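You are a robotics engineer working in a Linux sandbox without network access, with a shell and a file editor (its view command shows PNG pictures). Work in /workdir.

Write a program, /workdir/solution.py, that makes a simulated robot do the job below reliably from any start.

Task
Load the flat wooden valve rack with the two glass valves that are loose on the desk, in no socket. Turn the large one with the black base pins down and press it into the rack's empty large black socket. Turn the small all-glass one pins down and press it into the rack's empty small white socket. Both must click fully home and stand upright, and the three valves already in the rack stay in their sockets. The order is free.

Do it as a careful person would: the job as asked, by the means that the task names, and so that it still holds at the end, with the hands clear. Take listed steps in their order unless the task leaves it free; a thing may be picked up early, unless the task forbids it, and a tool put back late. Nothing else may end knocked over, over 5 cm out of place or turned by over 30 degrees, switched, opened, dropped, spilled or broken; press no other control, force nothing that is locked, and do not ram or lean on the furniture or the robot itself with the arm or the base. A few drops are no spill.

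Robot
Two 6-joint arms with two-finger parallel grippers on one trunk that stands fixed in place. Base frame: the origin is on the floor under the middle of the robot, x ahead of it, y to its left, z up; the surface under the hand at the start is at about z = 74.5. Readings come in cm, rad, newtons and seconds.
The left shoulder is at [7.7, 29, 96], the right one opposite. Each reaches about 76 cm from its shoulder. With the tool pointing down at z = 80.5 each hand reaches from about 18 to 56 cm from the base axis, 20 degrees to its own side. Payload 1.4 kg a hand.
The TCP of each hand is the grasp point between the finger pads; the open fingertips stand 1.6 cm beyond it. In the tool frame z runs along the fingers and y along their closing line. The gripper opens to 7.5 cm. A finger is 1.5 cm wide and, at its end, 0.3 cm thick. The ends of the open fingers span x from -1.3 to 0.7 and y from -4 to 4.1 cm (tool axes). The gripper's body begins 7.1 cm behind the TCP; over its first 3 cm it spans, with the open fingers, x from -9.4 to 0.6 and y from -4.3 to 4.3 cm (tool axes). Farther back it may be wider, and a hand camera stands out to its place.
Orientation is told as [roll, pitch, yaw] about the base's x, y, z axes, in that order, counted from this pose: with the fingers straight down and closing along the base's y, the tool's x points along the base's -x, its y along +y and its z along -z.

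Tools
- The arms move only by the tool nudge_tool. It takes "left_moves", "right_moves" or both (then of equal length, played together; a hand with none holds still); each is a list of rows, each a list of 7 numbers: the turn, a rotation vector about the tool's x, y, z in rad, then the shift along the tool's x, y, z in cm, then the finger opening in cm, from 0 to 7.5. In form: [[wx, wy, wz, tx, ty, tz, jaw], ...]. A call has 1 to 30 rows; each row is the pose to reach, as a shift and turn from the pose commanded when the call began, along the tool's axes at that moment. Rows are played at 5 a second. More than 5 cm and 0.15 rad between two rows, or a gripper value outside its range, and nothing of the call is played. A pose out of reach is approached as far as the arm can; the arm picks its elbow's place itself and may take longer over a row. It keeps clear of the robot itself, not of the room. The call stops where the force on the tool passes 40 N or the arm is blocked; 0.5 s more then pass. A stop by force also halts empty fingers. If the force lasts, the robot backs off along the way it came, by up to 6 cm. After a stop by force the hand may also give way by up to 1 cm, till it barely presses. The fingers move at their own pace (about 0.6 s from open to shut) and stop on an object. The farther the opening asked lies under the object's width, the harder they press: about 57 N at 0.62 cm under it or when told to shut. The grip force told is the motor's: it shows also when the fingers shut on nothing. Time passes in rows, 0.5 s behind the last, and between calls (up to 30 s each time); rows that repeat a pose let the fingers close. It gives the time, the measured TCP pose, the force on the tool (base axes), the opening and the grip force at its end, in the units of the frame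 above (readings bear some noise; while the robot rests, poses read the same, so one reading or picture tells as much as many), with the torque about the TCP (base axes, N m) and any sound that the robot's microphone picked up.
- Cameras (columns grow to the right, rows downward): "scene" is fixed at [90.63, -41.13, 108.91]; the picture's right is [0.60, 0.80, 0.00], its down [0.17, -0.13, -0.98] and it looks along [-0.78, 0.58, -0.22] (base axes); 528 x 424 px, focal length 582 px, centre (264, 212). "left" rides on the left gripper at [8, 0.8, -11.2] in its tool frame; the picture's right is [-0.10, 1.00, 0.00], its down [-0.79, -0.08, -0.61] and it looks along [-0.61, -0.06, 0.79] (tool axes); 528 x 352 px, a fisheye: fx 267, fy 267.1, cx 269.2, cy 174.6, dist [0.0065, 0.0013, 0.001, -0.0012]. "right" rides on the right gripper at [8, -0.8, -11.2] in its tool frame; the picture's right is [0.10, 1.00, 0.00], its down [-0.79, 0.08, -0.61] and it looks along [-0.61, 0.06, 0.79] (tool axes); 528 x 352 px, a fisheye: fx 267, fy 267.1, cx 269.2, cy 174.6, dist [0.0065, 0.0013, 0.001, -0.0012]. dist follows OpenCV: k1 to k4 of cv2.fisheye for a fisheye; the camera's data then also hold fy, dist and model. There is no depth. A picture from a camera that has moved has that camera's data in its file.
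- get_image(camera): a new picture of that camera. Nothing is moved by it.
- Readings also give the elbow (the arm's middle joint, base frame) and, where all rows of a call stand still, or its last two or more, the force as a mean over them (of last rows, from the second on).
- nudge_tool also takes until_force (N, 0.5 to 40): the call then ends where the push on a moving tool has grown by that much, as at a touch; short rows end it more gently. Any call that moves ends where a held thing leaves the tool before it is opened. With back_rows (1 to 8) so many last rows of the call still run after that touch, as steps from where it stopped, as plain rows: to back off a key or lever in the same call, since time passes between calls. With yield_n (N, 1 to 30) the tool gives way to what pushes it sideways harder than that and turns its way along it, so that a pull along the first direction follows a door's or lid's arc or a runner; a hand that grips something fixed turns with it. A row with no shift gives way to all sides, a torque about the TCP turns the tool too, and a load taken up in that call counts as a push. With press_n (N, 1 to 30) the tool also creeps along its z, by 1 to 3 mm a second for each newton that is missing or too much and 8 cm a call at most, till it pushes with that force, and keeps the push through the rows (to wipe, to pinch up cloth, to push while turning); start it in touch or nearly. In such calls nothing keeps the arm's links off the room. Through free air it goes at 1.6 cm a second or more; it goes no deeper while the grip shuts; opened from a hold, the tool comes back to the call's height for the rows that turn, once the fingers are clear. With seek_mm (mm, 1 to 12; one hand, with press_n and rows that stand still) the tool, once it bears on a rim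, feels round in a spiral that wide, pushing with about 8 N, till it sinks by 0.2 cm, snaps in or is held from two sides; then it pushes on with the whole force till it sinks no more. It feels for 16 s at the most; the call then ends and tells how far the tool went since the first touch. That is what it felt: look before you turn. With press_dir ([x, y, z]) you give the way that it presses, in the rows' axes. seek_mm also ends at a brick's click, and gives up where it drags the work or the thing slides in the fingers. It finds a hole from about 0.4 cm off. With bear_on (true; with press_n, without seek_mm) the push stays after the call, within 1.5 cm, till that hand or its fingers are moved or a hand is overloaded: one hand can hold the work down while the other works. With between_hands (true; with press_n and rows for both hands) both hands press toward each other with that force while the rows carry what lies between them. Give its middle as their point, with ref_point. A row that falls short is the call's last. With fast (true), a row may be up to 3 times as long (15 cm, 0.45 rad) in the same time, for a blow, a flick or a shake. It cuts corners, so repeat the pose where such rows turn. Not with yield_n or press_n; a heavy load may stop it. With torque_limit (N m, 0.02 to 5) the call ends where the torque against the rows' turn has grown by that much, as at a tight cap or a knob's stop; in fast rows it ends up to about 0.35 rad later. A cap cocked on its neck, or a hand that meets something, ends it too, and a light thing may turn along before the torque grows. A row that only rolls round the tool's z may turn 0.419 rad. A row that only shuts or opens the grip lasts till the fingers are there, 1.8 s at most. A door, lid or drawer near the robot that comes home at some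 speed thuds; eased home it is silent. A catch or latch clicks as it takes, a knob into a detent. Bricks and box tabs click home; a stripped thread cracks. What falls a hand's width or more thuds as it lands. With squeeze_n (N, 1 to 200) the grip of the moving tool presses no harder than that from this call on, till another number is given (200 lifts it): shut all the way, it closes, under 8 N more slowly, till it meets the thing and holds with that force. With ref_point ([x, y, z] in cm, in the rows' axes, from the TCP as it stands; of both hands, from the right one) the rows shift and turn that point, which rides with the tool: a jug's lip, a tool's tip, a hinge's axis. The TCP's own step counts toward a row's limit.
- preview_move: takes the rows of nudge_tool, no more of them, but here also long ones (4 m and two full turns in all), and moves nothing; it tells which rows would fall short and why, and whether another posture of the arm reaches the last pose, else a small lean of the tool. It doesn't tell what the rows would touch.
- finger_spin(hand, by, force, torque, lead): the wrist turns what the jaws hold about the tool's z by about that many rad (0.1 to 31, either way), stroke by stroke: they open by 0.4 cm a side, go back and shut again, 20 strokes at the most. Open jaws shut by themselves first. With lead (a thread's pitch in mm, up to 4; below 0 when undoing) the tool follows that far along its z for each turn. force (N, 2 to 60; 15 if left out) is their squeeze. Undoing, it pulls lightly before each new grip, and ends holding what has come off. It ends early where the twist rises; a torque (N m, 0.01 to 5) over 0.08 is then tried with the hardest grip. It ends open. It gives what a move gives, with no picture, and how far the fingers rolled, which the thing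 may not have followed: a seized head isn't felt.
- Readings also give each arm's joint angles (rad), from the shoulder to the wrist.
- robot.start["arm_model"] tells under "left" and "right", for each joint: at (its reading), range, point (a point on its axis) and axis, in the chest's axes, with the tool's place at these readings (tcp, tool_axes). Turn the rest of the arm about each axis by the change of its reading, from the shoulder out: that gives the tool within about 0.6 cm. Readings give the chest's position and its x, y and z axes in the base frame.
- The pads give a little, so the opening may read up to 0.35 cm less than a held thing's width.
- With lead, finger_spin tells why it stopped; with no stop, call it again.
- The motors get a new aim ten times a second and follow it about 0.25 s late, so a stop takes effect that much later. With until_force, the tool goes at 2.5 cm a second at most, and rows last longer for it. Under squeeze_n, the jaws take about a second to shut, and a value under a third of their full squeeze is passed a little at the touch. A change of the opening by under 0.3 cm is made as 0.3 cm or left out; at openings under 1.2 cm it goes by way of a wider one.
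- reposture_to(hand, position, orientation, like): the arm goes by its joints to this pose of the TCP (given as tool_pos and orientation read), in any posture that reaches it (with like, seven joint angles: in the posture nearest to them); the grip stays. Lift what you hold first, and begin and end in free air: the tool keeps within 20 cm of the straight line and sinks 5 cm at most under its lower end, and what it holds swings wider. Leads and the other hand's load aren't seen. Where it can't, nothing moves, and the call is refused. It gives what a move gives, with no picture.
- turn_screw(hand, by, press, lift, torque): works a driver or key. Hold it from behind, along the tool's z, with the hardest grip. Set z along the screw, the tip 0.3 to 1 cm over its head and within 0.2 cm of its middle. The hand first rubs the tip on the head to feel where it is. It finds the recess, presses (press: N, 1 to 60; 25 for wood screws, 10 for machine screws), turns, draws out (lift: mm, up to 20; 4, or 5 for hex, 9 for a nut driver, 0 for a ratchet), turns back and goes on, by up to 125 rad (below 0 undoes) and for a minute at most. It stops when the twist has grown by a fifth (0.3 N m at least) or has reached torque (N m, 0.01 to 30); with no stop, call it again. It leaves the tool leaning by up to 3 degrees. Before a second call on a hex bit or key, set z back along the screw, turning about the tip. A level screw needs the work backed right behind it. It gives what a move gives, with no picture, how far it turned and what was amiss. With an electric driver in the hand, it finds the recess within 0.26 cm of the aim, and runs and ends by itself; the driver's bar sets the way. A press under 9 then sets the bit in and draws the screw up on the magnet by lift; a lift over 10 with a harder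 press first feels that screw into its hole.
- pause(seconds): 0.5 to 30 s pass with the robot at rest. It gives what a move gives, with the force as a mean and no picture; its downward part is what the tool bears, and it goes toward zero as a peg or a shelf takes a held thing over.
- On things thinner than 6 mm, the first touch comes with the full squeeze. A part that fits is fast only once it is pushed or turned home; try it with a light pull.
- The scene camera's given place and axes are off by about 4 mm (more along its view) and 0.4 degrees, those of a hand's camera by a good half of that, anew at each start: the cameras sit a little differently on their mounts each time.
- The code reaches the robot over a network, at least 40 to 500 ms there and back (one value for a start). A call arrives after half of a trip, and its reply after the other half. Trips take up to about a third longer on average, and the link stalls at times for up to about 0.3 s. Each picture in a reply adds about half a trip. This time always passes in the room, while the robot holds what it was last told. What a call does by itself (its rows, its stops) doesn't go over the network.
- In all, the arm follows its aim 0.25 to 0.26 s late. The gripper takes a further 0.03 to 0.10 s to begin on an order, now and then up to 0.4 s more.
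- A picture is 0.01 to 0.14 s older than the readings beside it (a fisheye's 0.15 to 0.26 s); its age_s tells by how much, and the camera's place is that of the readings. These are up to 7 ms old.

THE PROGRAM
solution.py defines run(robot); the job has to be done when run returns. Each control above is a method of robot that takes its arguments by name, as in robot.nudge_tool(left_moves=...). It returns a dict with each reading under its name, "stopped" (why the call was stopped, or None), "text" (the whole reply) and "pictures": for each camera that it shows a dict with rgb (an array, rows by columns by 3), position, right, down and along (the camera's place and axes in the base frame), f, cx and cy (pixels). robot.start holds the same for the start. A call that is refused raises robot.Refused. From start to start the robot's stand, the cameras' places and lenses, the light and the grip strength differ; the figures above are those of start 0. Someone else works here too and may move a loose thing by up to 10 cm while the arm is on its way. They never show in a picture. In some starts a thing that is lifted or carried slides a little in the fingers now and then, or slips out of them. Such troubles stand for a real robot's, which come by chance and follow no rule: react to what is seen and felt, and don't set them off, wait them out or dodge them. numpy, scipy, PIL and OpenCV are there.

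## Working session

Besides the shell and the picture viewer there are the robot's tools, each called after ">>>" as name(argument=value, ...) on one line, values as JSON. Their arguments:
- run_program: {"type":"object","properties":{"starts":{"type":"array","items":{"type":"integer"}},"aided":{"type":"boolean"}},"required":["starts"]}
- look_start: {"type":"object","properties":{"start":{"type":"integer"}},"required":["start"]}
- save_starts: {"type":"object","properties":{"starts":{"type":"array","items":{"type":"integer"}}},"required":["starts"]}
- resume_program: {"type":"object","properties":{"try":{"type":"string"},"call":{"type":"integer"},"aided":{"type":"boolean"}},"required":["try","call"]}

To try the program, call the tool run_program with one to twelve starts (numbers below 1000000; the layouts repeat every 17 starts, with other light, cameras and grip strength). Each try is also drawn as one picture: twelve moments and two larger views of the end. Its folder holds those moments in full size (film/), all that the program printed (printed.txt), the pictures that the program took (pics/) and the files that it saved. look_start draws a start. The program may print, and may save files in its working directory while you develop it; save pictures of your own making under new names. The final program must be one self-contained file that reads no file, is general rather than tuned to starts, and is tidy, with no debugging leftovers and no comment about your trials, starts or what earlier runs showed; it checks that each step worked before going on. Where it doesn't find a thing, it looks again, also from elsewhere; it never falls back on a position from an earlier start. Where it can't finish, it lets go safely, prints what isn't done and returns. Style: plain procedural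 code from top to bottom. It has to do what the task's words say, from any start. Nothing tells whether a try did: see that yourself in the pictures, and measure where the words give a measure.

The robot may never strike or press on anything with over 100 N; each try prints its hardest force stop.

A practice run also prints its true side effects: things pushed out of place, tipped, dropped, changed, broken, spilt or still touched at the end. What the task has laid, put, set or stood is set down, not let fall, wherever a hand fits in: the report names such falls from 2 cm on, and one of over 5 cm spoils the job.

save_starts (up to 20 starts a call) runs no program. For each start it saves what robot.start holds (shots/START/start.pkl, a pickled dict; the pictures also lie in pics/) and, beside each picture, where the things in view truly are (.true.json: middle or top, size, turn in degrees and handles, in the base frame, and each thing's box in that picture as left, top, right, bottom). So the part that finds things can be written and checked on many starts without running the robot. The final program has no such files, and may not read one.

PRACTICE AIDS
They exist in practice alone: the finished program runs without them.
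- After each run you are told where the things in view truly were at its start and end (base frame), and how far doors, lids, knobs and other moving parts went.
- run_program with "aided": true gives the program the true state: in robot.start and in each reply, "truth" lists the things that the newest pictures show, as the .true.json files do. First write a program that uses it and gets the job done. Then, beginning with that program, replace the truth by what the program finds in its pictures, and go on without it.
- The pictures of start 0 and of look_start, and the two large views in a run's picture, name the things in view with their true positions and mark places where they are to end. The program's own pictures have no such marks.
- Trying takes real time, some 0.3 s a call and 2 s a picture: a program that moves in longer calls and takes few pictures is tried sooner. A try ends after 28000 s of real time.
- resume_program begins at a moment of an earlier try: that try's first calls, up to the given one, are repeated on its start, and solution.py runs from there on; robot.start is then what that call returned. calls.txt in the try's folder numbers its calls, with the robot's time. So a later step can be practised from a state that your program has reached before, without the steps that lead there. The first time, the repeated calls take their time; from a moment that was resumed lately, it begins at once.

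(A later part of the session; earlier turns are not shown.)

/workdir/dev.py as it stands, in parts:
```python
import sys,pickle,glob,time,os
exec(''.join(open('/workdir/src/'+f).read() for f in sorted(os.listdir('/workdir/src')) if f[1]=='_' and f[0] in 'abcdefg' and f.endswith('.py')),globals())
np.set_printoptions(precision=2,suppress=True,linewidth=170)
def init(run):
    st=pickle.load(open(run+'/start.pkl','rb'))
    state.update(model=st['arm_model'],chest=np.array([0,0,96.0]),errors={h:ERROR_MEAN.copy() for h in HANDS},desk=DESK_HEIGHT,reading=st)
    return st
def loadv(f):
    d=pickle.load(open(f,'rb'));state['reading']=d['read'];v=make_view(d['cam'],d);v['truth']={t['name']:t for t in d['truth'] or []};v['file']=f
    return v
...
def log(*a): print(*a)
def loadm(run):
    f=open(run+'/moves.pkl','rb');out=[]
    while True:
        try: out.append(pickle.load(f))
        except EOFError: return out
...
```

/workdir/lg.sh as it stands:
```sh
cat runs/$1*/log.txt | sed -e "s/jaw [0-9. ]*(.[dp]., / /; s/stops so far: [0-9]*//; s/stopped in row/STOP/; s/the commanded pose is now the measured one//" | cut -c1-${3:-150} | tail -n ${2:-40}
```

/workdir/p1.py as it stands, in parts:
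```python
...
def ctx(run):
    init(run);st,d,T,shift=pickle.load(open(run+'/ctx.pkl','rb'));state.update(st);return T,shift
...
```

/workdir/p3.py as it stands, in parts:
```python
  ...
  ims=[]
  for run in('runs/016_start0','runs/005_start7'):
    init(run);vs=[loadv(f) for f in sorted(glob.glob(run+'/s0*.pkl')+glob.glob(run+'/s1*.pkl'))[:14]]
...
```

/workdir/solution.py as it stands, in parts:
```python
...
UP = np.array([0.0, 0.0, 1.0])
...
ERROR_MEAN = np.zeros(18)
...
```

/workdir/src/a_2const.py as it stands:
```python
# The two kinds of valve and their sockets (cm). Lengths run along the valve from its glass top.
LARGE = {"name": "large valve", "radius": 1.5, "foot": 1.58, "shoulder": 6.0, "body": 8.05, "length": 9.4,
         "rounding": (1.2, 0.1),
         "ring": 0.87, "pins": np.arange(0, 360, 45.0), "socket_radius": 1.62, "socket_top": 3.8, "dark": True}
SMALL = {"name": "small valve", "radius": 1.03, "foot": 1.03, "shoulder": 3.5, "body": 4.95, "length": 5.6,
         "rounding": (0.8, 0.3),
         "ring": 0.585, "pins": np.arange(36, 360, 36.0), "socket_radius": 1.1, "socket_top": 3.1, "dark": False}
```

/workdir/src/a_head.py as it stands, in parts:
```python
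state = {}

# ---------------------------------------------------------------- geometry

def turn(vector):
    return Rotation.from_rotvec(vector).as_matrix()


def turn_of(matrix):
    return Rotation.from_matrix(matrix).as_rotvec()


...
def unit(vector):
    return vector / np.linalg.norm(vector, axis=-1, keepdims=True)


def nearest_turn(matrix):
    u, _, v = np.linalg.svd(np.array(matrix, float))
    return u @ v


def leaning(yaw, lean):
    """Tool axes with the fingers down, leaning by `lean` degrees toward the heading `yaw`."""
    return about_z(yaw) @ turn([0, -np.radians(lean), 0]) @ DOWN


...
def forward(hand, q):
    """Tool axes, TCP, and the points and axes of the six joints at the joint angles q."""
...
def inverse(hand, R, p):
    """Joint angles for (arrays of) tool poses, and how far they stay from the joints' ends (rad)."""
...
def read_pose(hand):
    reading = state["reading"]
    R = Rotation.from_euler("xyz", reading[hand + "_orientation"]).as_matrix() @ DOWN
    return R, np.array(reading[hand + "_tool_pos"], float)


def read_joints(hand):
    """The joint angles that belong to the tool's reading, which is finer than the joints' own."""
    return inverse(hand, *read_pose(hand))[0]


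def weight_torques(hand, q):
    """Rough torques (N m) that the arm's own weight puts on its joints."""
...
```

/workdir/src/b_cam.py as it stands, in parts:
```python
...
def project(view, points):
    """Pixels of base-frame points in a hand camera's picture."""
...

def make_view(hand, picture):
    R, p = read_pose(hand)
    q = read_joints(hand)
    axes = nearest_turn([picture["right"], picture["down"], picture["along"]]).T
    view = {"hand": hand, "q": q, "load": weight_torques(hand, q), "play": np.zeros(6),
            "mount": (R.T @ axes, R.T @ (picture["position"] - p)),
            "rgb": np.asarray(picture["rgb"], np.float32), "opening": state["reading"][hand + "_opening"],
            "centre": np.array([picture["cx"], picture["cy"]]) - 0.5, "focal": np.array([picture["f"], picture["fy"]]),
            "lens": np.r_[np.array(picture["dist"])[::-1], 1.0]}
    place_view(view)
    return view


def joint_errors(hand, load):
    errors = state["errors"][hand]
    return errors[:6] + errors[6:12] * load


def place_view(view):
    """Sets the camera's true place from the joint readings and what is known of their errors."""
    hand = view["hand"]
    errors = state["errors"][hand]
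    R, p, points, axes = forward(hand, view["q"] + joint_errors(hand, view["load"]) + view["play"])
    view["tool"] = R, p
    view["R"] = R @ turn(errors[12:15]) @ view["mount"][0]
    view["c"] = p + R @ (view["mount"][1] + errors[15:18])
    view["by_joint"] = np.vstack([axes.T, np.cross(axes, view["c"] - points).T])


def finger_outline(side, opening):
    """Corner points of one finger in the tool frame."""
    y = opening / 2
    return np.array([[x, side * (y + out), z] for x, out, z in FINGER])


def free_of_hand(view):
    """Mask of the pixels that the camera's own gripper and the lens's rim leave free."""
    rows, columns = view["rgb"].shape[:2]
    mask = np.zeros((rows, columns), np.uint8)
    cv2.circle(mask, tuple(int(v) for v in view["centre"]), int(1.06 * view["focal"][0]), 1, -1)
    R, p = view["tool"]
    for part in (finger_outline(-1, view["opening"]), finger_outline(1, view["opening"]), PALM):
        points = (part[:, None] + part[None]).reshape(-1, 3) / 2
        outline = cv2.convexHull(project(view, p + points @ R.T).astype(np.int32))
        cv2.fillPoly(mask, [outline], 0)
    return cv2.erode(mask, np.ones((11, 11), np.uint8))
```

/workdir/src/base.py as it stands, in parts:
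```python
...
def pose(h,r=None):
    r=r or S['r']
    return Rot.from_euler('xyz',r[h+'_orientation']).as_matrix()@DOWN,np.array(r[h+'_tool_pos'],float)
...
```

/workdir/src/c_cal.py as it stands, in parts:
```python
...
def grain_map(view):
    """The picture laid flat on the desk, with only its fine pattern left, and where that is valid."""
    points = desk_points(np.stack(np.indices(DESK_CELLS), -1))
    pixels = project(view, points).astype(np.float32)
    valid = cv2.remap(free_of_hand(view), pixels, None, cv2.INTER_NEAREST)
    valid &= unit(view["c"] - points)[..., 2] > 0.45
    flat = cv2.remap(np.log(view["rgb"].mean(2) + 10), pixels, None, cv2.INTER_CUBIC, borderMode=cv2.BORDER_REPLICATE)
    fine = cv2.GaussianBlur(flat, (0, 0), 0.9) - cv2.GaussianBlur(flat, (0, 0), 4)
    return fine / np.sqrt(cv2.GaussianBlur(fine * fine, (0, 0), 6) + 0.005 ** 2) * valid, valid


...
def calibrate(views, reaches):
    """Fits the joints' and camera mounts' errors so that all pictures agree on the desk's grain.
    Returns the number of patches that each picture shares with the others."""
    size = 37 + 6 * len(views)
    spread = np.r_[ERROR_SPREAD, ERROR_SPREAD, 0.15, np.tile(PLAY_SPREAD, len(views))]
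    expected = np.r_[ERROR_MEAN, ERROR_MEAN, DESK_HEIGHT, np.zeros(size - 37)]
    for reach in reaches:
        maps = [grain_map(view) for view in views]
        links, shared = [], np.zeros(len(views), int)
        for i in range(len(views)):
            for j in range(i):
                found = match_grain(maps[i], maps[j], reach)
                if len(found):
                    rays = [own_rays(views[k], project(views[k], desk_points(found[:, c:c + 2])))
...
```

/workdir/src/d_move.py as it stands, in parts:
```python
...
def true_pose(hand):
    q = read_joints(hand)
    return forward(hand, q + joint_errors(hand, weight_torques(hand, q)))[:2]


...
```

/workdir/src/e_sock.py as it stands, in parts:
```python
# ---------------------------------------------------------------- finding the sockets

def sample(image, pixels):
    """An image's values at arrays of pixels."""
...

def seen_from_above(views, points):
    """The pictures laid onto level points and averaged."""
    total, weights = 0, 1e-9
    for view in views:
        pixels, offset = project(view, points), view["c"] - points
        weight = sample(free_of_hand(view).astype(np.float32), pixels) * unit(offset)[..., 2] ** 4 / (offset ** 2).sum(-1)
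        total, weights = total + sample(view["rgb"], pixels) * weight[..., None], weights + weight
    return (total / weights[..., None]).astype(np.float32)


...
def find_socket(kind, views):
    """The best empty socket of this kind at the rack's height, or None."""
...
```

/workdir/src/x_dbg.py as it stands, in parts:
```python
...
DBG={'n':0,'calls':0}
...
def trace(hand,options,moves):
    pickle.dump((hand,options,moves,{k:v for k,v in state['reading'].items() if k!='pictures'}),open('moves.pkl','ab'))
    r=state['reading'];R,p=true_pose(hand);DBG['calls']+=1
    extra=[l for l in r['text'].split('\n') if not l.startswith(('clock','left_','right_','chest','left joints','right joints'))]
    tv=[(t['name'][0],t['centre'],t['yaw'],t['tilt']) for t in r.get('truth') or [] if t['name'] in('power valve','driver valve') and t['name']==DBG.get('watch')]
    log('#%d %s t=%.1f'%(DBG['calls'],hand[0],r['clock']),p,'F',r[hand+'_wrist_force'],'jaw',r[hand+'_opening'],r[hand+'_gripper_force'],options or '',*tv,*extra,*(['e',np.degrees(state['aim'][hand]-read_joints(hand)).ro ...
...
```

View /workdir/v/a.png

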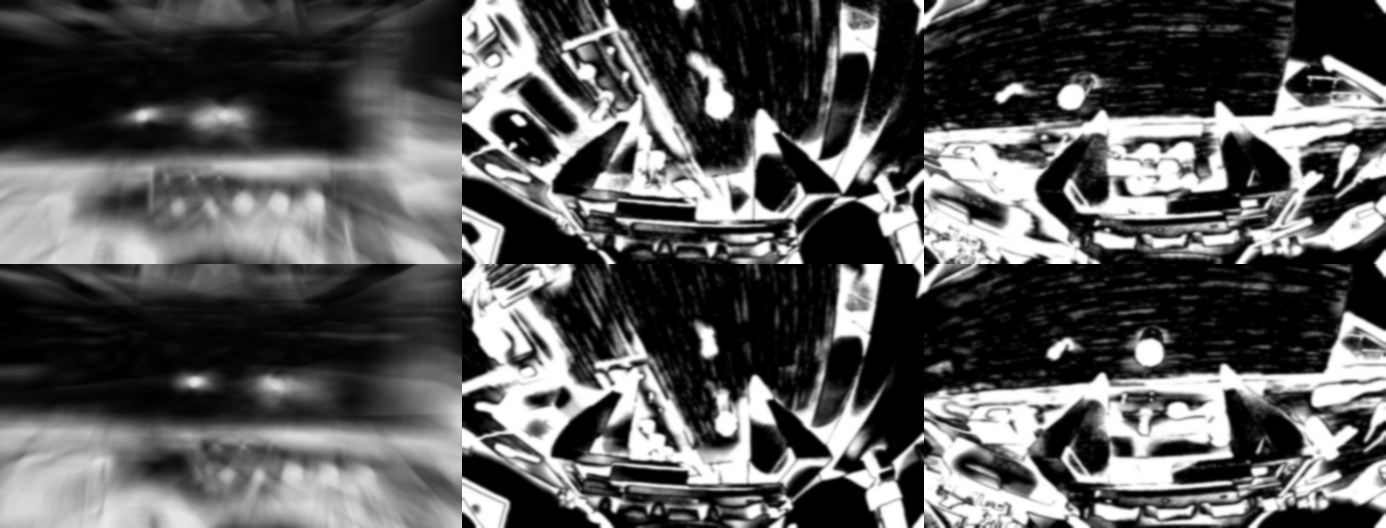

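```bash
cd /workdir; cat e6.py; python - <<'E'
from dev import *
for run in sorted(glob.glob('runs/02*')):
    try: M=loadm(run)
    except Exception as e: continue
    for h,o,m,r in M:
        if 'snap' in r['text']: print(run,[k for k in r],repr(r['text'][-300:]),r['stopped']);break
    else: continue
    break
st=init('runs/016_start0');print(st['arm_model']['left']['range']);print([ (t['name'],t['centre']) for t in st['truth']] if 'truth' in st else '')
E
sh lg.sh 025 25 140
```

```text
def run(robot):
    begin(robot);DBG['T']={t['name']:t for t in robot.start['truth']}
    views=survey();log(calibrate(views,(40,10,6)))
    so=find_socket(LARGE,views);sn=find_socket(SMALL,views)
    shift=so[:3]-DBG['T']['right octal rack socket']['centre']-[0,0,0.8];log('shift',shift,state['desk'])
    T=flip('driver valve',shift+[0.2,0,0],4.5,1.6,20,35,30,60)
    park('right')
    s=sn[:3]
    o=s+UP*(5.6+6);V=about_z(-100)@FLIP
    travel('left',V@T[0],o+V@T[1]);look('left','over')
    move('left',V@T[0],o+V@T[1]-UP*5,within=0.2);look('left','over')
    pickle.dump(({k:state[k] for k in('model','errors','desk','jaw')},DBG,T,shift),open('ctx.pkl','wb'))
    print(DBG['calls'])
runs/020_start0 ['stopped', 'text', 'clock', 'left_tool_pos', 'left_orientation', 'left_wrist_force', 'left_mean force', 'left_wrist_torque', 'left_opening', 'left_gripper_force', 'left_joint angles', 'left_elbow', 'right_tool_pos', 'right_orientation', 'right_wrist_force', 'right_mean force', 'right_wrist_torque', 'right_opening', 'right_gripper_force', 'right_joint angles', 'right_elbow', "left joints allow a turn about the tool's z of", 'chest position', 'chest axes', 'heard', 'stops so far', 'stopped in row 3 (left hand)', 'truth'] " 122.3]\nleft joints allow a turn about the tool's z of: [1.92, -2.094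]\nchest position: [-0.01, -0.0, 95.99]\nchest axes: [[1.0, 0.0, 0.0001], [0.0, 1.0, 0.0], [-0.0001, 0.0, 1.0]]\nheard: snap\nstops so far: 1\nstopped in row 3 (left hand): the arm was blocked; the commanded pose is now the measured one" stopped in row 3 (left hand): the arm was blocked; the commanded pose is now the measured one
[[-2.58309, 3.01942], [-1.53589, 2.05949], [0.0, 0.0], [0.03491, 3.05433], [-1.53589, 1.53589], [0.03491, 3.10669], [-2.05949, 2.05949]]
[('right octal rack socket', [53.0, 5.0, 77.5]), ('right noval rack socket', [53.5, -6.0, 77.1]), ('power valve', [38.0, 2.0, 79.2]), ('driver valve', [38.0, -12.0, 77.3]), ('spare rectifier valve', [53.0, 11.0, 81.5]), ('spare power valve', [53.0, 17.0, 81.7]), ('glass fuse', [48.7, 1.0, 77.9]), ('blackened fuse', [48.7, -3.5, 77.9]), ('valve rack', [51.5, 5.0, 75.6]), ('spare preamp valve', [53.5, -0.5, 79.8]), ('glass beaker', [58.0, 25.5, 80.0]), ('valve type knob', [66.1, 7.0, 82.9]), ('dummy load', [55.7, -34.0, 78.1]), ('lid', [62.5, 36.0, 85.3]), ('speaker plug', [47.8, -42.0, 75.2]), ('amplifier plug', [65.5, -22.8, 79.3])]
#205 l t=373.8 [52.48 -5.32 81.95] F [5.4, -3.4, 0.2]  [53.5, -6.0, 81.1], -9.0, 1)
#206 l t=375.3 [52.32 -4.82 81.47] F [5.8, -4.3, 0.7]  [53.1, -5.7, 80.7], -9.0, 1)
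#207 l t=376.8 [52.08 -5.01 81.3 ] F [3.6, -1.6, -0.9]  [53.1, -5.7, 80.5], -9.0, 1)
#208 l t=378.1 [52.31 -5.24 81.06] F [4.2, -2.0, 3.9]  [53.4, -5.9, 80.4], -9.0, 0)
#209 l t=380.7 [52.35 -5.11 81.  ] F [-5.5, 4.1, 3.1]  [53.3, -5.9, 80.4], -9.0, 0)
#210 l t=383.2 [52.31 -5.05 80.86] F [-4.5, 3.9, 8.2]  [53.3, -5.9, 80.4], -9.0, 0)
RES [-0.1  0.1  0. ] 0 |0.14| [-0.2  0.1  0. ] [-0.07 -0.2 ]
#211 l t=384.7 [52.39 -4.99 81.21] F [-1.5, 0.3, 0.2]  [53.2, -5.9, 80.4], -9.0, 1)
#212 l t=386.4 [52.29 -4.78 81.99] F [1.0, -1.7, 0.8]  [53.1, -5.7, 81.2], -9.0, 1)
#213 l t=387.9 [52.24 -5.1  81.69] F [1.7, -1.3, -0.7]  [53.3, -5.8, 81.0], -9.0, 1)
#214 l t=389.5 [52.11 -5.25 81.5 ] F [1.9, -0.6, 1.8]  [53.2, -5.9, 80.8], -9.0, 0)
#215 l t=390.8 [52.13 -5.34 81.09] F [2.0, -0.5, 2.6]  [53.2, -6.0, 80.4], -9.0, 0)
#216 l t=393.3 [52.21 -5.16 81.04] F [-1.0, 1.1, 2.9]  [53.2, -6.0, 80.4], -9.0, 1)
#217 l t=395.8 [52.14 -5.16 80.86] F [-5.0, 3.1, 7.6]  [53.2, -6.0, 80.4], -9.0, 0)
RES [-0.3  0.   0. ] 0 |0.30| [-0.3  0.   0. ] [-0.04 -0.23]
#218 l t=397.3 [52.21 -5.06 81.23] F [4.6, -3.5, 0.2]  [53.1, -6.0, 80.4], -9.0, 0)
#219 l t=399.1 [52.02 -4.85 82.07] F [0.8, -1.4, -0.1]  [52.8, -5.7, 81.3], -9.0, 1)
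#220 l t=400.6 [52.38 -5.12 82.19] F [-8.7, 5.5, 1.8]  [53.3, -6.0, 81.6], -9.0, 0)
#221 l t=402.1 [52.17 -5.35 81.66] F [-5.2, 4.7, 0.1]  [53.2, -6.0, 81.0], -9.0, 1)
#222 l t=403.4 [52.41 -5.12 81.11] F [0.3, -0.8, 1.3]  [53.3, -6.0, 80.5], -9.0, 0)
#223 l t=405.9 [52.38 -5.11 81.02] F [-1.3, 1.3, 3.3]  [53.3, -6.0, 80.4], -9.0, 0)
#224 l t=408.4 [52.27 -5.09 80.85] F [-5.7, 4.4, 7.4]  [53.3, -6.0, 80.4], -9.0, 0)
RES [-0.2  0.   0.1] 0 |0.20| [-0.2  0.   0. ] [-0.09 -0.26]
#225 l t=409.9 [52.28 -5.35 81.19] F [3.8, -3.8, 0.6]  [53.3, -6.0, 80.4], -9.0, 0)
#226 l t=411.6 [52.07 -5.25 81.86] F [-0.2, 1.3, -0.1]  [53.1, -5.9, 81.0], -9.0, 1)
```

```bash
cd /workdir; cat > p4.py <<'E'
from dev import *
import sys
from p1 import ctx
for run,src,name,L in(('runs/020_start0','runs/007_start0','power valve',9.4),('runs/021_start0','runs/016_start0','driver valve',5.6),('runs/022_start0','runs/016_start0','driver valve',5.6),('runs/023_start0','runs/016_start0','driver valve',5.6)):
    print(run,open(run+'/log.txt').read().count('sweep'),set(w[:3] for w in open(run+'/log.txt').read().split() if w.startswith("('")))
E
python p4.py; grep -c sweep runs/0{18,19,20,21,22,23,24,25}*/log.txt; grep -l snap runs/*/log.txt
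```

```text
runs/020_start0 0 {"('d"}
runs/021_start0 0 {"('d"}
runs/022_start0 0 {"('d"}
runs/023_start0 3 {"('d"}
runs/018_start0/log.txt:0
runs/019_start0/log.txt:0
runs/020_start0/log.txt:0
runs/021_start0/log.txt:0
runs/022_start0/log.txt:0
runs/023_start0/log.txt:3
runs/024_start0/log.txt:0
runs/025_start0/log.txt:0
runs/014_start0/log.txt
runs/015_start0/log.txt
runs/020_start0/log.txt
runs/024_start0/log.txt
```

```bash
cd /workdir; cat > p4.py <<'E'
from dev import *
from p1 import ctx
T,shift=ctx('runs/016_start0')
tip=T[0].T@(np.array([0,0,5.6])-T[1]);ax=T[0].T@UP
for run,a,b in(('runs/020_start0',0,40),('runs/024_start0',0,22)):
    M=loadm(run);last=None;print(run,len(M))
    for i,(h,o,m,r) in list(enumerate(M))[a:b]:
        state['reading']=r;R,p=true_pose('left');t=p+R@tip
        tv=[x for x in r['truth'] if x['name']=='driver valve']
        if last is not None and len(m)>=5: print(i,len(m),'tip',t,'dTCP %.2f dtip %.2f aim %.2f'%(np.linalg.norm((p-last[0])[:2]),np.linalg.norm((t-last[1])[:2]),np.linalg.norm(m[-1][3:6])),[(x['centre'],x['tilt']) for x in tv],r.get('heard',''))
        last=p,t
E
python p4.py
```

```text
runs/020_start0 34
11 6 tip [52.41 -5.52 77.21] dTCP 0.27 dtip 0.23 aim 1.30 [([53.4, -6.0, 80.5], 1)] 
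12 6 tip [52.77 -5.04 77.21] dTCP 0.73 dtip 0.61 aim 2.89 [([53.5, -6.0, 80.5], 1)] 
13 6 tip [52.46 -5.54 77.17] dTCP 0.72 dtip 0.59 aim 2.71 [([53.5, -6.0, 80.4], 1)] 
14 6 tip [52.74 -5.05 77.19] dTCP 0.70 dtip 0.57 aim 2.71 [([53.5, -6.0, 80.5], 1)] 
15 6 tip [52.48 -5.54 77.19] dTCP 0.70 dtip 0.55 aim 2.72 [([53.5, -6.1, 80.4], 1)] 
16 6 tip [52.77 -5.06 77.17] dTCP 0.69 dtip 0.56 aim 2.72 [([53.5, -6.0, 80.5], 1)] 
17 6 tip [52.45 -5.53 77.12] dTCP 0.68 dtip 0.56 aim 2.73 [([53.5, -6.1, 80.4], 1)] 
18 6 tip [52.78 -5.07 77.12] dTCP 0.69 dtip 0.56 aim 2.73 [([53.6, -6.0, 80.4], 1)] 
19 6 tip [52.5  -5.54 77.09] dTCP 0.67 dtip 0.54 aim 2.73 [([53.5, -6.1, 80.4], 1)] 
20 6 tip [52.8  -5.05 77.11] dTCP 0.70 dtip 0.57 aim 2.74 [([53.6, -6.0, 80.4], 1)] 
21 6 tip [52.47 -5.53 77.11] dTCP 0.69 dtip 0.58 aim 2.74 [([53.5, -6.1, 80.4], 1)] 
22 6 tip [52.82 -5.06 77.14] dTCP 0.70 dtip 0.59 aim 2.74 [([53.6, -6.0, 80.4], 2)] 
23 6 tip [52.51 -5.54 77.12] dTCP 0.72 dtip 0.57 aim 2.75 [([53.5, -6.1, 80.4], 2)] 
24 6 tip [52.81 -5.1  77.09] dTCP 0.68 dtip 0.53 aim 2.75 [([53.6, -6.0, 80.4], 2)] 
runs/024_start0 13
4 8 tip [52.56 -5.28 77.18] dTCP 0.10 dtip 0.10 aim 0.37 [([53.5, -6.0, 80.5], 1)] 
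5 8 tip [52.65 -5.15 77.01] dTCP 0.16 dtip 0.15 aim 1.14 [([53.5, -6.0, 80.4], 1)] 
6 8 tip [52.54 -5.23 76.9 ] dTCP 0.15 dtip 0.14 aim 1.20 [([53.5, -6.0, 80.3], 0)] 
7 8 tip [52.6  -5.15 76.83] dTCP 0.11 dtip 0.10 aim 1.14 [([53.5, -6.0, 80.3], 1)] 
8 8 tip [52.51 -5.19 76.73] dTCP 0.09 dtip 0.09 aim 1.45 [([53.5, -6.0, 80.3], 1)] 
9 8 tip [52.48 -5.19 76.57] dTCP 0.04 dtip 0.03 aim 1.46 [([53.5, -6.0, 80.2], 1)] 
10 8 tip [52.5  -5.14 76.4 ] dTCP 0.07 dtip 0.05 aim 1.51 [([53.5, -6.0, 80.1], 1)] 
11 8 tip [52.43 -5.18 76.32] dTCP 0.08 dtip 0.08 aim 1.50 [([53.5, -6.0, 80.0], 1)] 
12 8 tip [52.41 -5.19 75.88] dTCP 0.05 dtip 0.03 aim 1.43 [([53.5, -6.0, 79.7], 0)] snap
```

```bash
cd /workdir; tail -n 28 runs/024_start0/solution.py; sh lg.sh 024 14 170
```

```text
    begin(robot,False);st,d,T,shift=pickle.load(open('/workdir/runs/'+run+'/ctx.pkl','rb'));state.update(st);DBG.update(d)
    state['reading']=pickle.load(open('/workdir/runs/'+run+'/start.pkl','rb'));P={h:read_pose(h) for h in HANDS}
    f=open('/workdir/runs/'+run+'/moves.pkl','rb')
    while True:
        try: h,opt,mv,r=pickle.load(f)
        except EOFError: break
        R,p=P[h];P[h]=(R@turn(mv[-1][:3]),p+R@mv[-1][3:6])
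    state.update(aim={h:inverse(h,*P[h])[0] for h in HANDS},lead={h:np.zeros(6) for h in HANDS});DBG['e']=1
    play('left',[state['aim']['left']])
    return T,shift
def axes_of(hand):
    q=read_joints(hand);P=forward(hand,q)[2];r=true_pose(hand)[1]-P[0];r[2]=0;r=unit(r);return r,np.cross(UP,r)
def run(robot):
    T,shift=restore(robot,'016_start0');h='left';DBG['e']=0
    R,p=true_pose(h);c=np.array(truth('driver valve')['centre']);r,t=axes_of(h)
    mid=p+[53.5,-6,80.4]-c
    for k in range(8):
        move(h,R,mid+0.7*UP+0.3*t,step=1);move(h,R,mid+0.5*UP,step=1);drive(h,[as_read(h,R,mid-0.3*UP)])
        c=np.array(truth('driver valve')['centre']);d=np.array([53.5,-6,c[2]])-c
        if np.linalg.norm(d)<0.05: break
        mid=mid+0.7*d
    p=true_pose(h)[1];tip=p-4*UP
    for F in(1.5,3,4.5,6,8,10,12,14,16,18):
        z=tool_height(h)-p[2];goals=[]
        for a in np.arange(0,6.3,1.05):
            W=turn(np.radians(1.2)*(r*np.cos(a)+t*np.sin(a)));goals.append(as_read(h,W@R,tip+W@(p-tip)+z*UP))
        drive(h,goals+[as_read(h,R,p+z*UP)],F);log('  F',F)
        if 'snap' in state['reading']['text']: break
#78 l t=145.8 [52.47 -5.16 80.83] F [-5.9, 4.4, 5.3]  [53.5, -6.0, 80.3], -10.0, 0)
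  F 4.5
#79 l t=148.3 [52.52 -5.06 80.76] F [-9.4, 6.7, 6.8]  [53.5, -6.0, 80.3], -10.0, 1)
  F 6
#80 l t=150.8 [52.44 -5.11 80.66] F [-6.5, 4.7, 9.3]  [53.5, -6.0, 80.3], -10.0, 1)
  F 8
#81 l t=153.3 [52.4 -5.1 80.5] F [-4.6, 4.9, 10.5]  [53.5, -6.0, 80.2], -10.0, 1)
  F 10
#82 l t=155.9 [52.45 -5.05 80.33] F [-8.7, 7.1, 14.7]  [53.5, -6.0, 80.1], -10.0, 1)
  F 12
#83 l t=158.4 [52.38 -5.08 80.25] F [-6.2, 4.2, 15.5]  [53.5, -6.0, 80.0], -10.0, 1)
  F 14
#84 l t=160.9 [52.36 -5.13 79.81] F [-6.3, 3.9, 17.8]  [53.5, -6.0, 79.7], -10.0, 0) heard: snap
  F 16
```

```bash
cd /workdir; cp -r src src_old2; rm -f src/base.py src/cam.py src/kin.py src/a_2const.py
cat > src/a_0.py <<'E'
"""Loads the valve rack with the two loose valves.

The hand cameras are first calibrated on the desk's grain. Each valve is then picked up by its pin end, passed to
the other hand, which takes it by the head, turned pins down, lined up over its socket by both cameras, swept
lightly over the socket until the hole catches it, and pressed until it clicks.
"""

import cv2
import numpy as np
from scipy.ndimage import maximum_filter1d
from scipy.spatial import cKDTree
from scipy.spatial.transform import Rotation

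HANDS = ("left", "right")
OTHER = {"left": "right", "right": "left"}
SIDE = {"left": 1, "right": -1}
JOINTS = [0, 1, 3, 4, 5, 6]
UP = np.array([0.0, 0.0, 1.0])
DOWN = np.diag([-1.0, 1.0, -1.0])

E
cat > src/a_1const.py <<'E'
# The gripper in the tool frame (cm): a finger's corners as (x, outward from its pad, z), and the rigid parts.
FINGER = [(-0.3, 0, 1.7), (0.4, 0.3, 1.7), (0.7, 0, 0.0), (0.8, 1.2, -2.5), (0.8, 0, -7.1), (0.8, 2.9, -6.0),
          (-1.4, 0, 0.0), (-6.0, 0, -6.5), (-6.0, 2.9, -6.5)]
PALM = np.array([(x, y, z) for x in (-9.4, 0.6) for y in (-5.0, 5.0) for z in (-7.1, -20.0)])
CAMERA = np.array([(x, y, z) for x in (6.0, 10.0) for y in (-2.8, 2.8) for z in (-9.2, -13.2)])

# The joints' stiffness (N m per rad), and how far friction keeps each behind its aim (rad).
STIFFNESS = np.array([80.0, 80, 80, 20, 10, 10])
STICK = np.radians([0.2, 0.68, 0.36, 0.25, 0.25, 0.25])

# Spread of an arm's errors: joint offsets, joint give (rad per N m), the camera mount's turn and shift; joint play.
ERROR_SPREAD = np.r_[np.radians([2, 2, 2, 3, 3, 3, 0.01, 0.15, 0.2, 0.6, 0.6, 0.6]), [0.004] * 3, [0.2] * 3]
PLAY_SPREAD = np.radians([0.15, 0.1, 0.1, 0.2, 0.2, 0.2])

# The desk in front of the robot, as a grid of cells.
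DESK_HEIGHT, DESK_CORNER, DESK_CELLS, CELL = 74.5, np.array([18.0, -30.0]), (240, 560), 0.125

# Survey poses of the left hand (the right one's are mirrored): yaw, lean, sideways tip, x, y, z.
SURVEY = [(0, 0, 0, 34, 10, 95), (-70, 10, 0, 38, 9, 93), (35, 15, 0, 38, 12, 93), (-25, 25, 0, 48, 8, 94),
          (-100, 25, 0, 40, 2, 94), (-20, 15, 30, 40, 4, 95), (-40, 15, -30, 38, 12, 95)]

# The two kinds of valve and their sockets (cm). Lengths run along the valve from the top of its glass.
LARGE = {"name": "large valve", "radius": 1.5, "foot": 1.58, "shoulder": 6.0, "body": 8.05, "length": 9.4,
         "rounding": (1.2, 0.1), "head_grip": 2.5, "foot_grip": 7.0, "ring": 0.87, "pins": np.arange(0, 360, 45.0),
         "socket_radius": 1.62, "socket_top": 3.8, "dark": True}
SMALL = {"name": "small valve", "radius": 1.0, "foot": 1.0, "shoulder": 3.5, "body": 4.95, "length": 5.6,
         "rounding": (0.8, 0.3), "head_grip": 1.6, "foot_grip": 4.5, "ring": 0.585, "pins": np.arange(36, 360, 36.0),
         "socket_radius": 1.1, "socket_top": 3.1, "dark": False}
KINDS = (LARGE, SMALL)

# Blocks to keep out of, measured from the large socket: along the rack, across it, and the height over the desk.
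# They stand for the rack with its fuses, the row of seated valves, and whatever is behind the rack.
BLOCKS = [(-15, 15, -6, 3, 4.5), (-7, 14, -1.6, 1.6, 12.0), (-60, 60, 8, 60, 10.0), (16, 60, 1, 60, 11.0)]

state = {}


class Setback(Exception):
    """A step did not work out; the message says why."""


E
python - <<'E'
import re
s=open('src/a_head.py').read()
s=s[s.index('# ------'):]
s=s.replace('''def leaning(yaw, lean):''','''def align(a, b):
    """The least turn that takes the direction a to the direction b."""
    normal = np.cross(a, b) + 1e-12
    return turn(unit(normal) * np.arctan2(np.linalg.norm(normal), np.dot(a, b)))


def axis_of(valve):
    """A valve is told by its two ends, the top of its glass and the tip of its pins."""
    return unit(valve[1] - valve[0])


def axes_along(axis):
    """Axes whose z is the given one and whose x points as far down as it can."""
    x = unit(np.cross(axis, np.cross([0.01, 0, -1.0], axis)))
    return np.stack([x, np.cross(axis, x), axis], 1)


def circle(radius, degrees):
    angles = np.radians(degrees)
    return np.stack([radius * np.cos(angles), radius * np.sin(angles), 0 * angles * radius], -1)


def filled(corners, spacing):
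    """Points spread over a convex part."""
    shares = np.linspace(0, 1, int(8 / spacing) + 1)[:, None, None, None]
    points = (corners[:, None] * shares + corners[None] * (1 - shares)).reshape(-1, 3)
    return points[np.unique(np.round(points / spacing), axis=0, return_index=True)[1]]


def hand_parts(opening):
    """The corners of each part of a hand, in the tool frame."""
    fingers = [np.array([(x, side * (opening / 2 + out), z) for x, out, z in FINGER]) for side in (-1, 1)]
    return fingers + [PALM, CAMERA]


def hand_points(opening, spacing=1.5):
    return np.vstack([np.vstack([part, filled(part, spacing)]) for part in hand_parts(opening)])


def leaning(yaw, lean):''')
open('src/a_head.py','w').write(s)
s=open('src/b_cam.py').read()
s=s[:s.index('def make_view')]+'''def joint_errors(hand, load):
    errors = state["errors"][hand]
    return errors[:6] + errors[6:12] * load


def true_pose(hand):
    q = read_joints(hand)
    return forward(hand, q + joint_errors(hand, weight_torques(hand, q)))[:2]


def place_view(view):
    """Sets the camera's true place from the joint readings and what is known of their errors."""
    hand = view["hand"]
    errors = state["errors"][hand]
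    R, p, points, axes = forward(hand, view["q"] + joint_errors(hand, view["load"]) + view["play"])
    view["tool"] = R, p
    view["R"] = R @ turn(errors[12:15]) @ view["mount"][0]
    view["c"] = p + R @ (view["mount"][1] + errors[15:18])
    view["by_joint"] = np.vstack([axes.T, np.cross(axes, view["c"] - points).T])


def free_pixels(view):
    """Mask of the pixels that both grippers and the lens's rim leave free."""
    mask = np.zeros(view["rgb"].shape[:2], np.uint8)
    cv2.circle(mask, tuple(int(v) for v in view["centre"]), int(1.06 * view["focal"][0]), 1, -1)
    for hand in HANDS:
        R, p = true_pose(hand)
        for part in hand_parts(state["reading"][hand + "_opening"])[:3 if hand == view["hand"] else 4]:
            points = filled(part, 1.5)
            points = np.vstack([part, points]) @ R.T + p
            points = points[unit(points - view["c"]) @ view["R"][:, 2] > 0.3]
            if len(points):
                cv2.fillPoly(mask, [cv2.convexHull(project(view, points).astype(np.int32))], 0)
    return cv2.erode(mask, np.ones((7, 7), np.uint8)).astype(np.float32)


def make_view(hand, picture):
    R, p = read_pose(hand)
    q = read_joints(hand)
    axes = nearest_turn([picture["right"], picture["down"], picture["along"]]).T
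    view = {"hand": hand, "q": q, "load": weight_torques(hand, q), "play": np.zeros(6),
            "mount": (R.T @ axes, R.T @ (picture["position"] - p)), "rgb": np.asarray(picture["rgb"], np.float32),
            "centre": np.array([picture["cx"], picture["cy"]]) - 0.5, "focal": np.array([picture["f"], picture["fy"]]),
            "lens": np.r_[np.array(picture["dist"])[::-1], 1.0]}
    place_view(view)
    view["free"] = free_pixels(view)
    return view


def look(hand):
    return make_view(hand, state["robot"].get_image(camera=hand)["pictures"][hand])


def sample(image, pixels):
    """An image's values at arrays of pixels."""
    flat = np.asarray(pixels, np.float32).reshape(-1, 2)
    padded = np.resize(flat, (len(flat) // 1000 + 1, 1000, 2))
    values = cv2.remap(image, padded, None, cv2.INTER_LINEAR, borderMode=cv2.BORDER_CONSTANT)
    return values.reshape((-1,) + image.shape[2:])[:len(flat)].reshape(pixels.shape[:-1] + image.shape[2:])


def edge_map(view, blur=0):
    """Per pixel, how strong an edge is and (as a doubled angle) which way it runs."""
    if ("edges", blur) not in view:
        image = cv2.GaussianBlur(np.log(view["rgb"] + 25), (0, 0), 0.7)
        image = image - 0.5 * image.mean(2, keepdims=True)
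        dx, dy = (cv2.Sobel(image, cv2.CV_32F, *order, scale=1 / 8) for order in ((1, 0), (0, 1)))
        doubled = np.dstack([(dx * dx - dy * dy).sum(2), (2 * dx * dy).sum(2)])
        strength = np.sqrt((dx * dx + dy * dy).sum(2, keepdims=True)) + 1e-6
        edges = doubled / strength ** 2 * np.log1p(strength / 0.02) * view["free"][..., None]
        view["edges", blur] = cv2.GaussianBlur(edges, (0, 0), blur) if blur else edges
    return view["edges", blur]


def edge_score(view, points, normals, blur=0):
    """How well an edge runs through each point, across its normal, and how far each point is in sight."""
    pixels = project(view, points)
    n = unit(project(view, points + 0.05 * normals) - pixels)
    doubled = np.stack([n[..., 0] ** 2 - n[..., 1] ** 2, 2 * n[..., 0] * n[..., 1]], -1)
    on, off = ((sample(edge_map(view, blur), pixels + out * n) * doubled).sum(-1) for out in (0, 3 + 2 * blur))
    return on - 0.5 * np.maximum(off, 0), sample(view["free"], pixels)


def best_of(score, start, spread, rounds=14, count=300):
    """Climbs a score that takes many candidates at once, by sampling ever nearer round the best ones."""
    random = np.random.default_rng(0)
    best, shape = np.array(start, float), np.diag(spread)
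    middle = best
    for _ in range(rounds):
        candidates = np.vstack([best, middle, middle + random.normal(size=(count, len(best))) @ shape])
        scores = score(candidates)
        elite = candidates[np.argsort(-scores)[:count // 8]]
        best, middle = elite[0], elite.mean(0)
        shape = np.linalg.cholesky(0.3 * shape.T @ shape + np.cov(elite.T)).T
    return best, scores.max()


'''
open('src/b_cam.py','w').write(s)
s=open('src/c_cal.py').read()
s=s.replace('valid = cv2.remap(free_of_hand(view), pixels, None, cv2.INTER_NEAREST)','valid = cv2.remap(cv2.erode(view["free"].astype(np.uint8), np.ones((5, 5))), pixels, None, cv2.INTER_NEAREST)')
s=s.replace('expected = np.r_[ERROR_MEAN, ERROR_MEAN, DESK_HEIGHT','expected = np.r_[np.zeros(36), DESK_HEIGHT')
s=''.join(l for l in s.splitlines(True) if '#DBG' not in l)
open('src/c_cal.py','w').write(s)
s=open('src/e_sock.py').read()
s='# ---------------------------------------------------------------- finding the sockets\n\n'+s[s.index('def seen_from_above'):]
s=s.replace('free_of_hand(view).astype(np.float32)','view["free"]').replace('free_of_hand(view)','view["free"]')
open('src/e_sock.py','w').write(s+'\n')
E
cat > src/d_move.py <<'E'
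# ---------------------------------------------------------------- moving

def rack_axes():
    """Level directions along the rack (from the small socket to the large one) and across it, away from the robot."""
    along = unit(np.r_[(state["sockets"][LARGE["name"]] - state["sockets"][SMALL["name"]])[:2], 0])
    return along, np.cross(along, UP) * np.sign(along[1])


def ground(points, margin):
    """The height of whatever stands under each point or within a margin of it."""
    if not state["sockets"]:
        return np.full(points.shape[:-1], state["desk"] + 10)
    heights = np.zeros(points.shape[:-1])
    u, v = ((points - state["sockets"][LARGE["name"]][:3]) @ axis for axis in rack_axes())
    for u0, u1, v0, v1, top in BLOCKS:
        heights = np.maximum(heights, top * ((u > u0 - margin) & (u < u1 + margin) & (v > v0 - margin) & (v < v1 + margin)))
    for valve in state["loose"].values():
        for spot in np.linspace(*valve, 5):
            near = np.linalg.norm((points - spot)[..., :2], axis=-1) < 1.6 + margin
            heights = np.maximum(heights, (valve[:, 2].max() + 1 - state["desk"]) * near)
    return state["desk"] + heights


def headroom(points, margin):
    return (points[..., 2] - ground(points, margin)).min(-1)


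def carried_points(hand):
    """The hand and the valve in it, in the tool frame."""
    points = hand_points(state["reading"][hand + "_opening"])
    if state["holder"] != hand:
        return points
    rings = state["held"][:, None] + circle(1.5, np.arange(0, 360, 60)) @ axes_along(axis_of(state["held"])).T
    return np.vstack([points, *rings])


def as_read(hand, R, p):
    """The joint readings at which the tool truly has the given pose."""
    q = inverse(hand, R, p)[0]
    return q - joint_errors(hand, weight_torques(hand, q))


def play(hand, aims, **options):
    """Aims the motors at each of the joint vectors in turn. False if the move was stopped."""
    R, p = forward(hand, state["aim"][hand])[:2]
    moves = [[float(v) for v in (*turn_of(R.T @ Rk), *(R.T @ (pk - p)), state["jaw"][hand])]
             for Rk, pk in (forward(hand, q)[:2] for q in aims)]
    reading = state["reading"] = state["robot"].nudge_tool(**{hand + "_moves": moves}, **options)
    state["aim"][hand] = read_joints(hand) if reading["stopped"] else aims[-1]
    state["clicked"] |= "snap" in str(reading.get("heard"))
    trace(hand, options, moves) #DBG
    if state["holder"] and reading[state["holder"] + "_opening"] < 1.2:
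        state["holder"] = None
        raise Setback("the valve slipped out of the fingers")
    return not reading["stopped"]


def set_jaw(hand, opening, **options):
    state["jaw"][hand] = opening
    play(hand, [state["aim"][hand]] * 3, **options)
    return state["reading"][hand + "_opening"]


def spring(hand, q, force):
    """How far beyond q the motors must aim for the tool to press straight down with this force."""
    _, p, points, axes = forward(hand, q + joint_errors(hand, weight_torques(hand, q)))
    return np.cross(axes, p - points) @ UP * -force / 100 / STIFFNESS


def drive(hand, goals, force=0.0):
    """Takes the joints through the goals, aiming ahead by their friction and pressing down with a force."""
    aims, at = [], state["aim"][hand]
    for goal in goals:
        state["lead"][hand] = np.clip(state["lead"][hand] + 15 * (goal - state["goal"][hand]), -STICK, STICK)
        aim = goal + state["lead"][hand] + spring(hand, goal, force)
        (R0, p0), (R1, p1) = forward(hand, at)[:2], forward(hand, aim)[:2]
        count = int(max(np.linalg.norm(p1 - p0) / 4.5, np.linalg.norm(turn_of(R0.T @ R1)) / 0.135)) + 1
        aims += [at + (aim - at) * (k + 1) / count for k in range(count)]
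        state["goal"][hand], at = goal, aim
    batches = [aims[first:first + 29] for first in range(0, len(aims), 29)]
    return all(play(hand, batch + batch[-1:]) for batch in batches)


def follow(hand, path, step):
    """Follows a function from [0, 1] to joint readings through free air, in rows of about `step` cm."""
    shares = np.linspace(0, 1, 21)
    poses = [forward(hand, path(s))[:2] for s in shares]
    effort = [max(np.linalg.norm(b[1] - a[1]) / step, np.linalg.norm(turn_of(a[0].T @ b[0])) / min(0.12, 0.06 * step))
              for a, b in zip(poses, poses[1:])]
    spent = np.r_[0, np.cumsum(np.array(effort) + 1e-9)]
    eased = np.interp(np.linspace(0, 1, int(1.3 * spent[-1]) + 3)[1:], [0, 0.2, 0.7, 1], [0, 0.15, 0.85, 1])
    state["goal"][hand] = read_joints(hand)
    if not drive(hand, [path(s) for s in np.interp(eased * spent[-1], spent, shares)]):
        raise Setback(f"the {hand} arm was stopped on its way")
    if np.abs(state["aim"][hand] - read_joints(hand)).max() > 0.1:
        log('FAR',np.degrees(state["aim"][hand] - read_joints(hand))) #DBG
        state["aim"][hand] = read_joints(hand)


def move(hand, R, p, step=2.0, within=None):
    """Moves the tool in a straight line; with `within` (cm), corrects until it is that near."""
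    for _ in range(5 if within else 1):
        R0, p0 = true_pose(hand)
        w = turn_of(R0.T @ R)
        follow(hand, lambda s: as_read(hand, R0 @ turn(s * w), p0 + s * (p - p0)), step)
        R1, p1 = true_pose(hand)
        if within and max(np.linalg.norm(p1 - p), 7 * np.linalg.norm(turn_of(R1.T @ R))) < within:
            break


def travel(hand, R, p, step=3.5):
    """Moves the tool by its joints, lifted on the way over all that stands on the desk."""
    q0, q1 = inverse(hand, *true_pose(hand))[0], inverse(hand, R, p)[0]
    shares, points = np.linspace(0, 1, 21), carried_points(hand)
    poses = [forward(hand, q0 + s * (q1 - q0))[:2] for s in shares]
    lifts = maximum_filter1d([max(0, 2 - headroom(points @ Rk.T + pk, 2.0)) for Rk, pk in poses], 3)
    lifts[[0, -1]] = 0

    def path(s):
        Rk, pk = forward(hand, q0 + s * (q1 - q0))[:2]
        return as_read(hand, Rk, pk + UP * np.interp(s, shares, lifts))

    follow(hand, path, step)


def back_off(hand, distance):
    R, p = true_pose(hand)
    move(hand, R, p - distance * R[:, 2], step=1.5)


def park(hand):
    travel(hand, leaning(0, 10), np.array([30.0, 36.0 * SIDE[hand], 100.0]))


def survey(hand, poses, shift=(0, 3, 0)):
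    """Takes pictures of the desk and the rack from many sides."""
    views, side = [], SIDE[hand]
    for yaw, lean, tip, x, y, z in poses:
        travel(hand, leaning(side * yaw, lean) @ turn([np.radians(side * tip), 0, 0]), np.array([x, side * y, z]) + shift)
        views.append(look(hand))
    park(hand)
    return views


E
cat > src/f_valve.py <<'E'
# ---------------------------------------------------------------- finding the valves

def outline(kind, camera, middles, axes):
    """Points on the outlines of valves (middles, axes toward the pins) as a camera sees them, with their normals."""
    tops, axes = (middles - axes * kind["length"] / 2)[:, None], axes[:, None]
    side = unit(np.cross(axes, tops - camera))
    along = np.linspace(kind["rounding"][0], kind["body"] - kind["rounding"][1], 16)[:, None]
    radius = np.where(along > kind["shoulder"], kind["foot"], kind["radius"])
    points = [tops + along * axes + sign * radius * side for sign in (-1, 1)]
    normals = [sign * side + 0 * along for sign in (-1, 1)]
    arc = np.radians(np.linspace(20, 160, 9))[:, None]
    for end, sign in ((0, -1), (-1, 1)):
        middle, rounding = tops + along[end] * axes, kind["rounding"][end]
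        normal = np.cos(arc) * side + sign * np.sin(arc) * unit(np.cross(middle - camera, side))
        across = unit(normal - (normal * axes).sum(-1, keepdims=True) * axes)
        points.append(middle + (radius[end] - rounding) * across + rounding * normal)
        normals.append(normal)
    return np.concatenate(points, 1), np.concatenate(normals, 1)


def valve_score(kind, views, middles, axes, blur=0):
    """How well each of many valves' outlines shows in the pictures."""
    total, seen = np.sum([edge_score(view, *outline(kind, view["c"], middles, axes), blur) for view in views], 0).sum(-1)
    return total / (seen + 20)


def fit_valve(kind, views, valve, spread):
    """The valve's ends and its score, near a first guess. The spread is that of its middle and of its axis."""
    middle, axis, spread = valve.mean(0), axis_of(valve), np.array(spread)

    def score(changes, blur):
        return (valve_score(kind, views, middle + changes[:, :3], unit(axis + changes[:, 3:]), blur)
                - 0.006 * ((changes / spread) ** 2).sum(1))

    rough = best_of(lambda changes: score(changes, 1.5), np.zeros(6), spread, rounds=6, count=500)[0]
    change, best = best_of(lambda changes: score(changes, 0), rough, 0.3 * spread, rounds=10)
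    return middle + change[:3] + np.outer([-0.5, 0.5], unit(axis + change[3:])) * kind["length"], best


def desk_spread(valve, shift):
    """The spread of a valve that stands or lies on the desk."""
    swing = 0.005 if axis_of(valve)[2] > 0.7 else 0.3 * shift
    return [shift, shift, 0.1, swing, swing, 0.01]


def odd_votes(views, points):
    """How much each point stands out from the wood around it, over all pictures."""
    total, seen = 0, 1
    for view in views:
        image = cv2.GaussianBlur(view["rgb"], (0, 0), 0.8)
        change = np.log(image + 25) - np.log(cv2.medianBlur(image.astype(np.uint8), 61) + np.float32(25))
        odd = np.clip(np.linalg.norm(change - 0.6 * change.mean(2, keepdims=True), axis=2) / 0.12 - 0.3, 0, 1)
        pixels = project(view, points)
        total += sample(cv2.GaussianBlur(odd, (0, 0), 1.5) * view["free"], pixels)
        seen += sample(view["free"], pixels)
    return total / seen


def find_valve(kind, views):
    """The ends of the loose valve of this kind, on its head or on its side, or None."""
    random = np.random.default_rng(0)
    x, y = np.meshgrid(np.arange(20, 62, 0.25), np.arange(-38, 42, 0.25), indexing="ij")
    cells = np.stack([x, y, state["desk"] + 0 * x], -1)
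    for lying in (False, True):
        heights = [kind["foot"]] if lying else np.linspace(1, kind["body"], 5)
        votes = odd_votes(views, np.stack([cells + height * UP for height in heights])).mean(0)
        peaks = (votes - cv2.GaussianBlur(votes, (0, 0), 12) > 0.12) & (ground(cells, 0) <= state["desk"])
        spots = cells[cv2.dilate(peaks.astype(np.uint8), np.ones((5, 5))) > 0]
        if not len(spots):
            continue
        if lying:
            middles = random.choice(spots, 30000) + kind["foot"] * UP
            axes = circle(1, random.uniform(0, 360, len(middles)))
        else:
            middles = spots + kind["length"] / 2 * UP
            axes = np.tile(UP, (len(middles), 1))
        scores, fits = valve_score(kind, views, middles, axes, 1.5), []
        for _ in range(4):
            k = scores.argmax()
            scores[(np.linalg.norm(middles - middles[k], axis=1) < 1.5) & (axes @ axes[k] > 0.9)] = -1
            valve = middles[k] + np.outer([-0.5, 0.5], axes[k]) * kind["length"]
            fits.append(fit_valve(kind, views, valve, desk_spread(valve, 0.4)))
        valve, score = max(fits, key=lambda fit: fit[1])
        log('find',kind['name'],lying,len(spots),valve.mean(0),axis_of(valve),np.array([f[1] for f in fits])) #DBG
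        if score > 0.4:
            return valve
    return None


E
sed -i 's/ERROR_MEAN.copy()/np.zeros(18)/' dev.py
sed -i "s/desk=DESK_HEIGHT,reading=st)/desk=DESK_HEIGHT,reading=st,sockets={},loose={},holder=None)/; s/in 'abcdefg'/in 'abcdefghi'/" dev.py
cat > p5.py <<'E'
from dev import *
for run in('runs/016_start0','runs/005_start7'):
    init(run);vs=[loadv(f) for f in sorted(glob.glob(run+'/s0*.pkl')+glob.glob(run+'/s1*.pkl'))[:14]]
    t=time.time();print(calibrate(vs,(40,10,6)),time.time()-t)
    state['sockets']={k['name']:find_socket(k,vs) for k in KINDS};print(time.time()-t)
    for sub in(vs,vs[:5],vs[7:11]):
      for k in KINDS:
        t=time.time();find_valve(k,sub);print('  %.1f s'%(time.time()-t))
E
python p5.py
```

```text
[545 365 239 215 319 360 440 581 347 241 186 297 377 438] 3.3232946395874023
socket [51.72  5.42 78.32 90.5 ] [0.19 6.86 0.44 0.77 0.96 0.45]
socket [ 52.33  -5.4   77.63 233.94] [1.87 0.58 0.7  0.53 0.7  0.52]
7.32362174987793
find large valve False 4219 [36.99  2.31 79.17] [0. 0. 1.] [1.23 0.4  0.25 0.18]
  4.7 s
find small valve False 7521 [ 37.13 -11.44  77.44] [-0.  0.  1.] [0.95 0.45 0.47 0.28]
  4.9 s
find large valve False 4938 [36.99  2.32 79.16] [ 0. -0.  1.] [1.09 0.57 0.35 0.41]
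  1.6 s
find small valve False 6855 [ 37.16 -11.45  77.37] [ 0. -0.  1.] [0.91 0.5  0.51 0.36]
  1.6 s
find large valve False 5632 [36.98  2.33 79.2 ] [0. 0. 1.] [1.24 0.72 0.42 0.41]
  1.2 s
find small valve False 7835 [ 37.11 -11.45  77.39] [-0.  0.  1.] [0.79 0.42 0.76 0.48]
  1.3 s
[562 382 275 221 323 385 484 583 322 186 184 332 310 401] 3.0408051013946533
socket [52.82 13.68 78.32 -1.54] [0.26 0.82 0.6  5.74 0.69 0.71]
socket [ 53.01   2.79  77.64 231.68] [2.01 0.45 0.94 0.72 0.42 0.39]
6.751556158065796
find large valve False 4508 [37.91 11.1  79.24] [-0.  0.  1.] [1.08 0.34 0.15 0.18]
  4.8 s
find small valve False 7490 [37.52 -2.75 77.38] [-0.  0.  1.] [0.72 0.45 0.33 0.3 ]
  4.7 s
find large valve False 5671 [37.91 11.09 79.22] [-0.  0.  1.] [0.94 0.48 0.44 0.84]
  1.5 s
find small valve False 7592 [37.59 -2.7  77.37] [-0.  0.  1.] [0.73 0.41 0.43 0.26]
  1.6 s
find large valve False 4208 [37.91 11.08 79.2 ] [-0.  0.  1.] [1.14 0.74 0.42 0.63]
  1.2 s
find small valve False 7428 [19.44  5.81 77.4 ] [0. 0. 1.] [0.63 0.49 0.65 0.46]
  1.3 s
```

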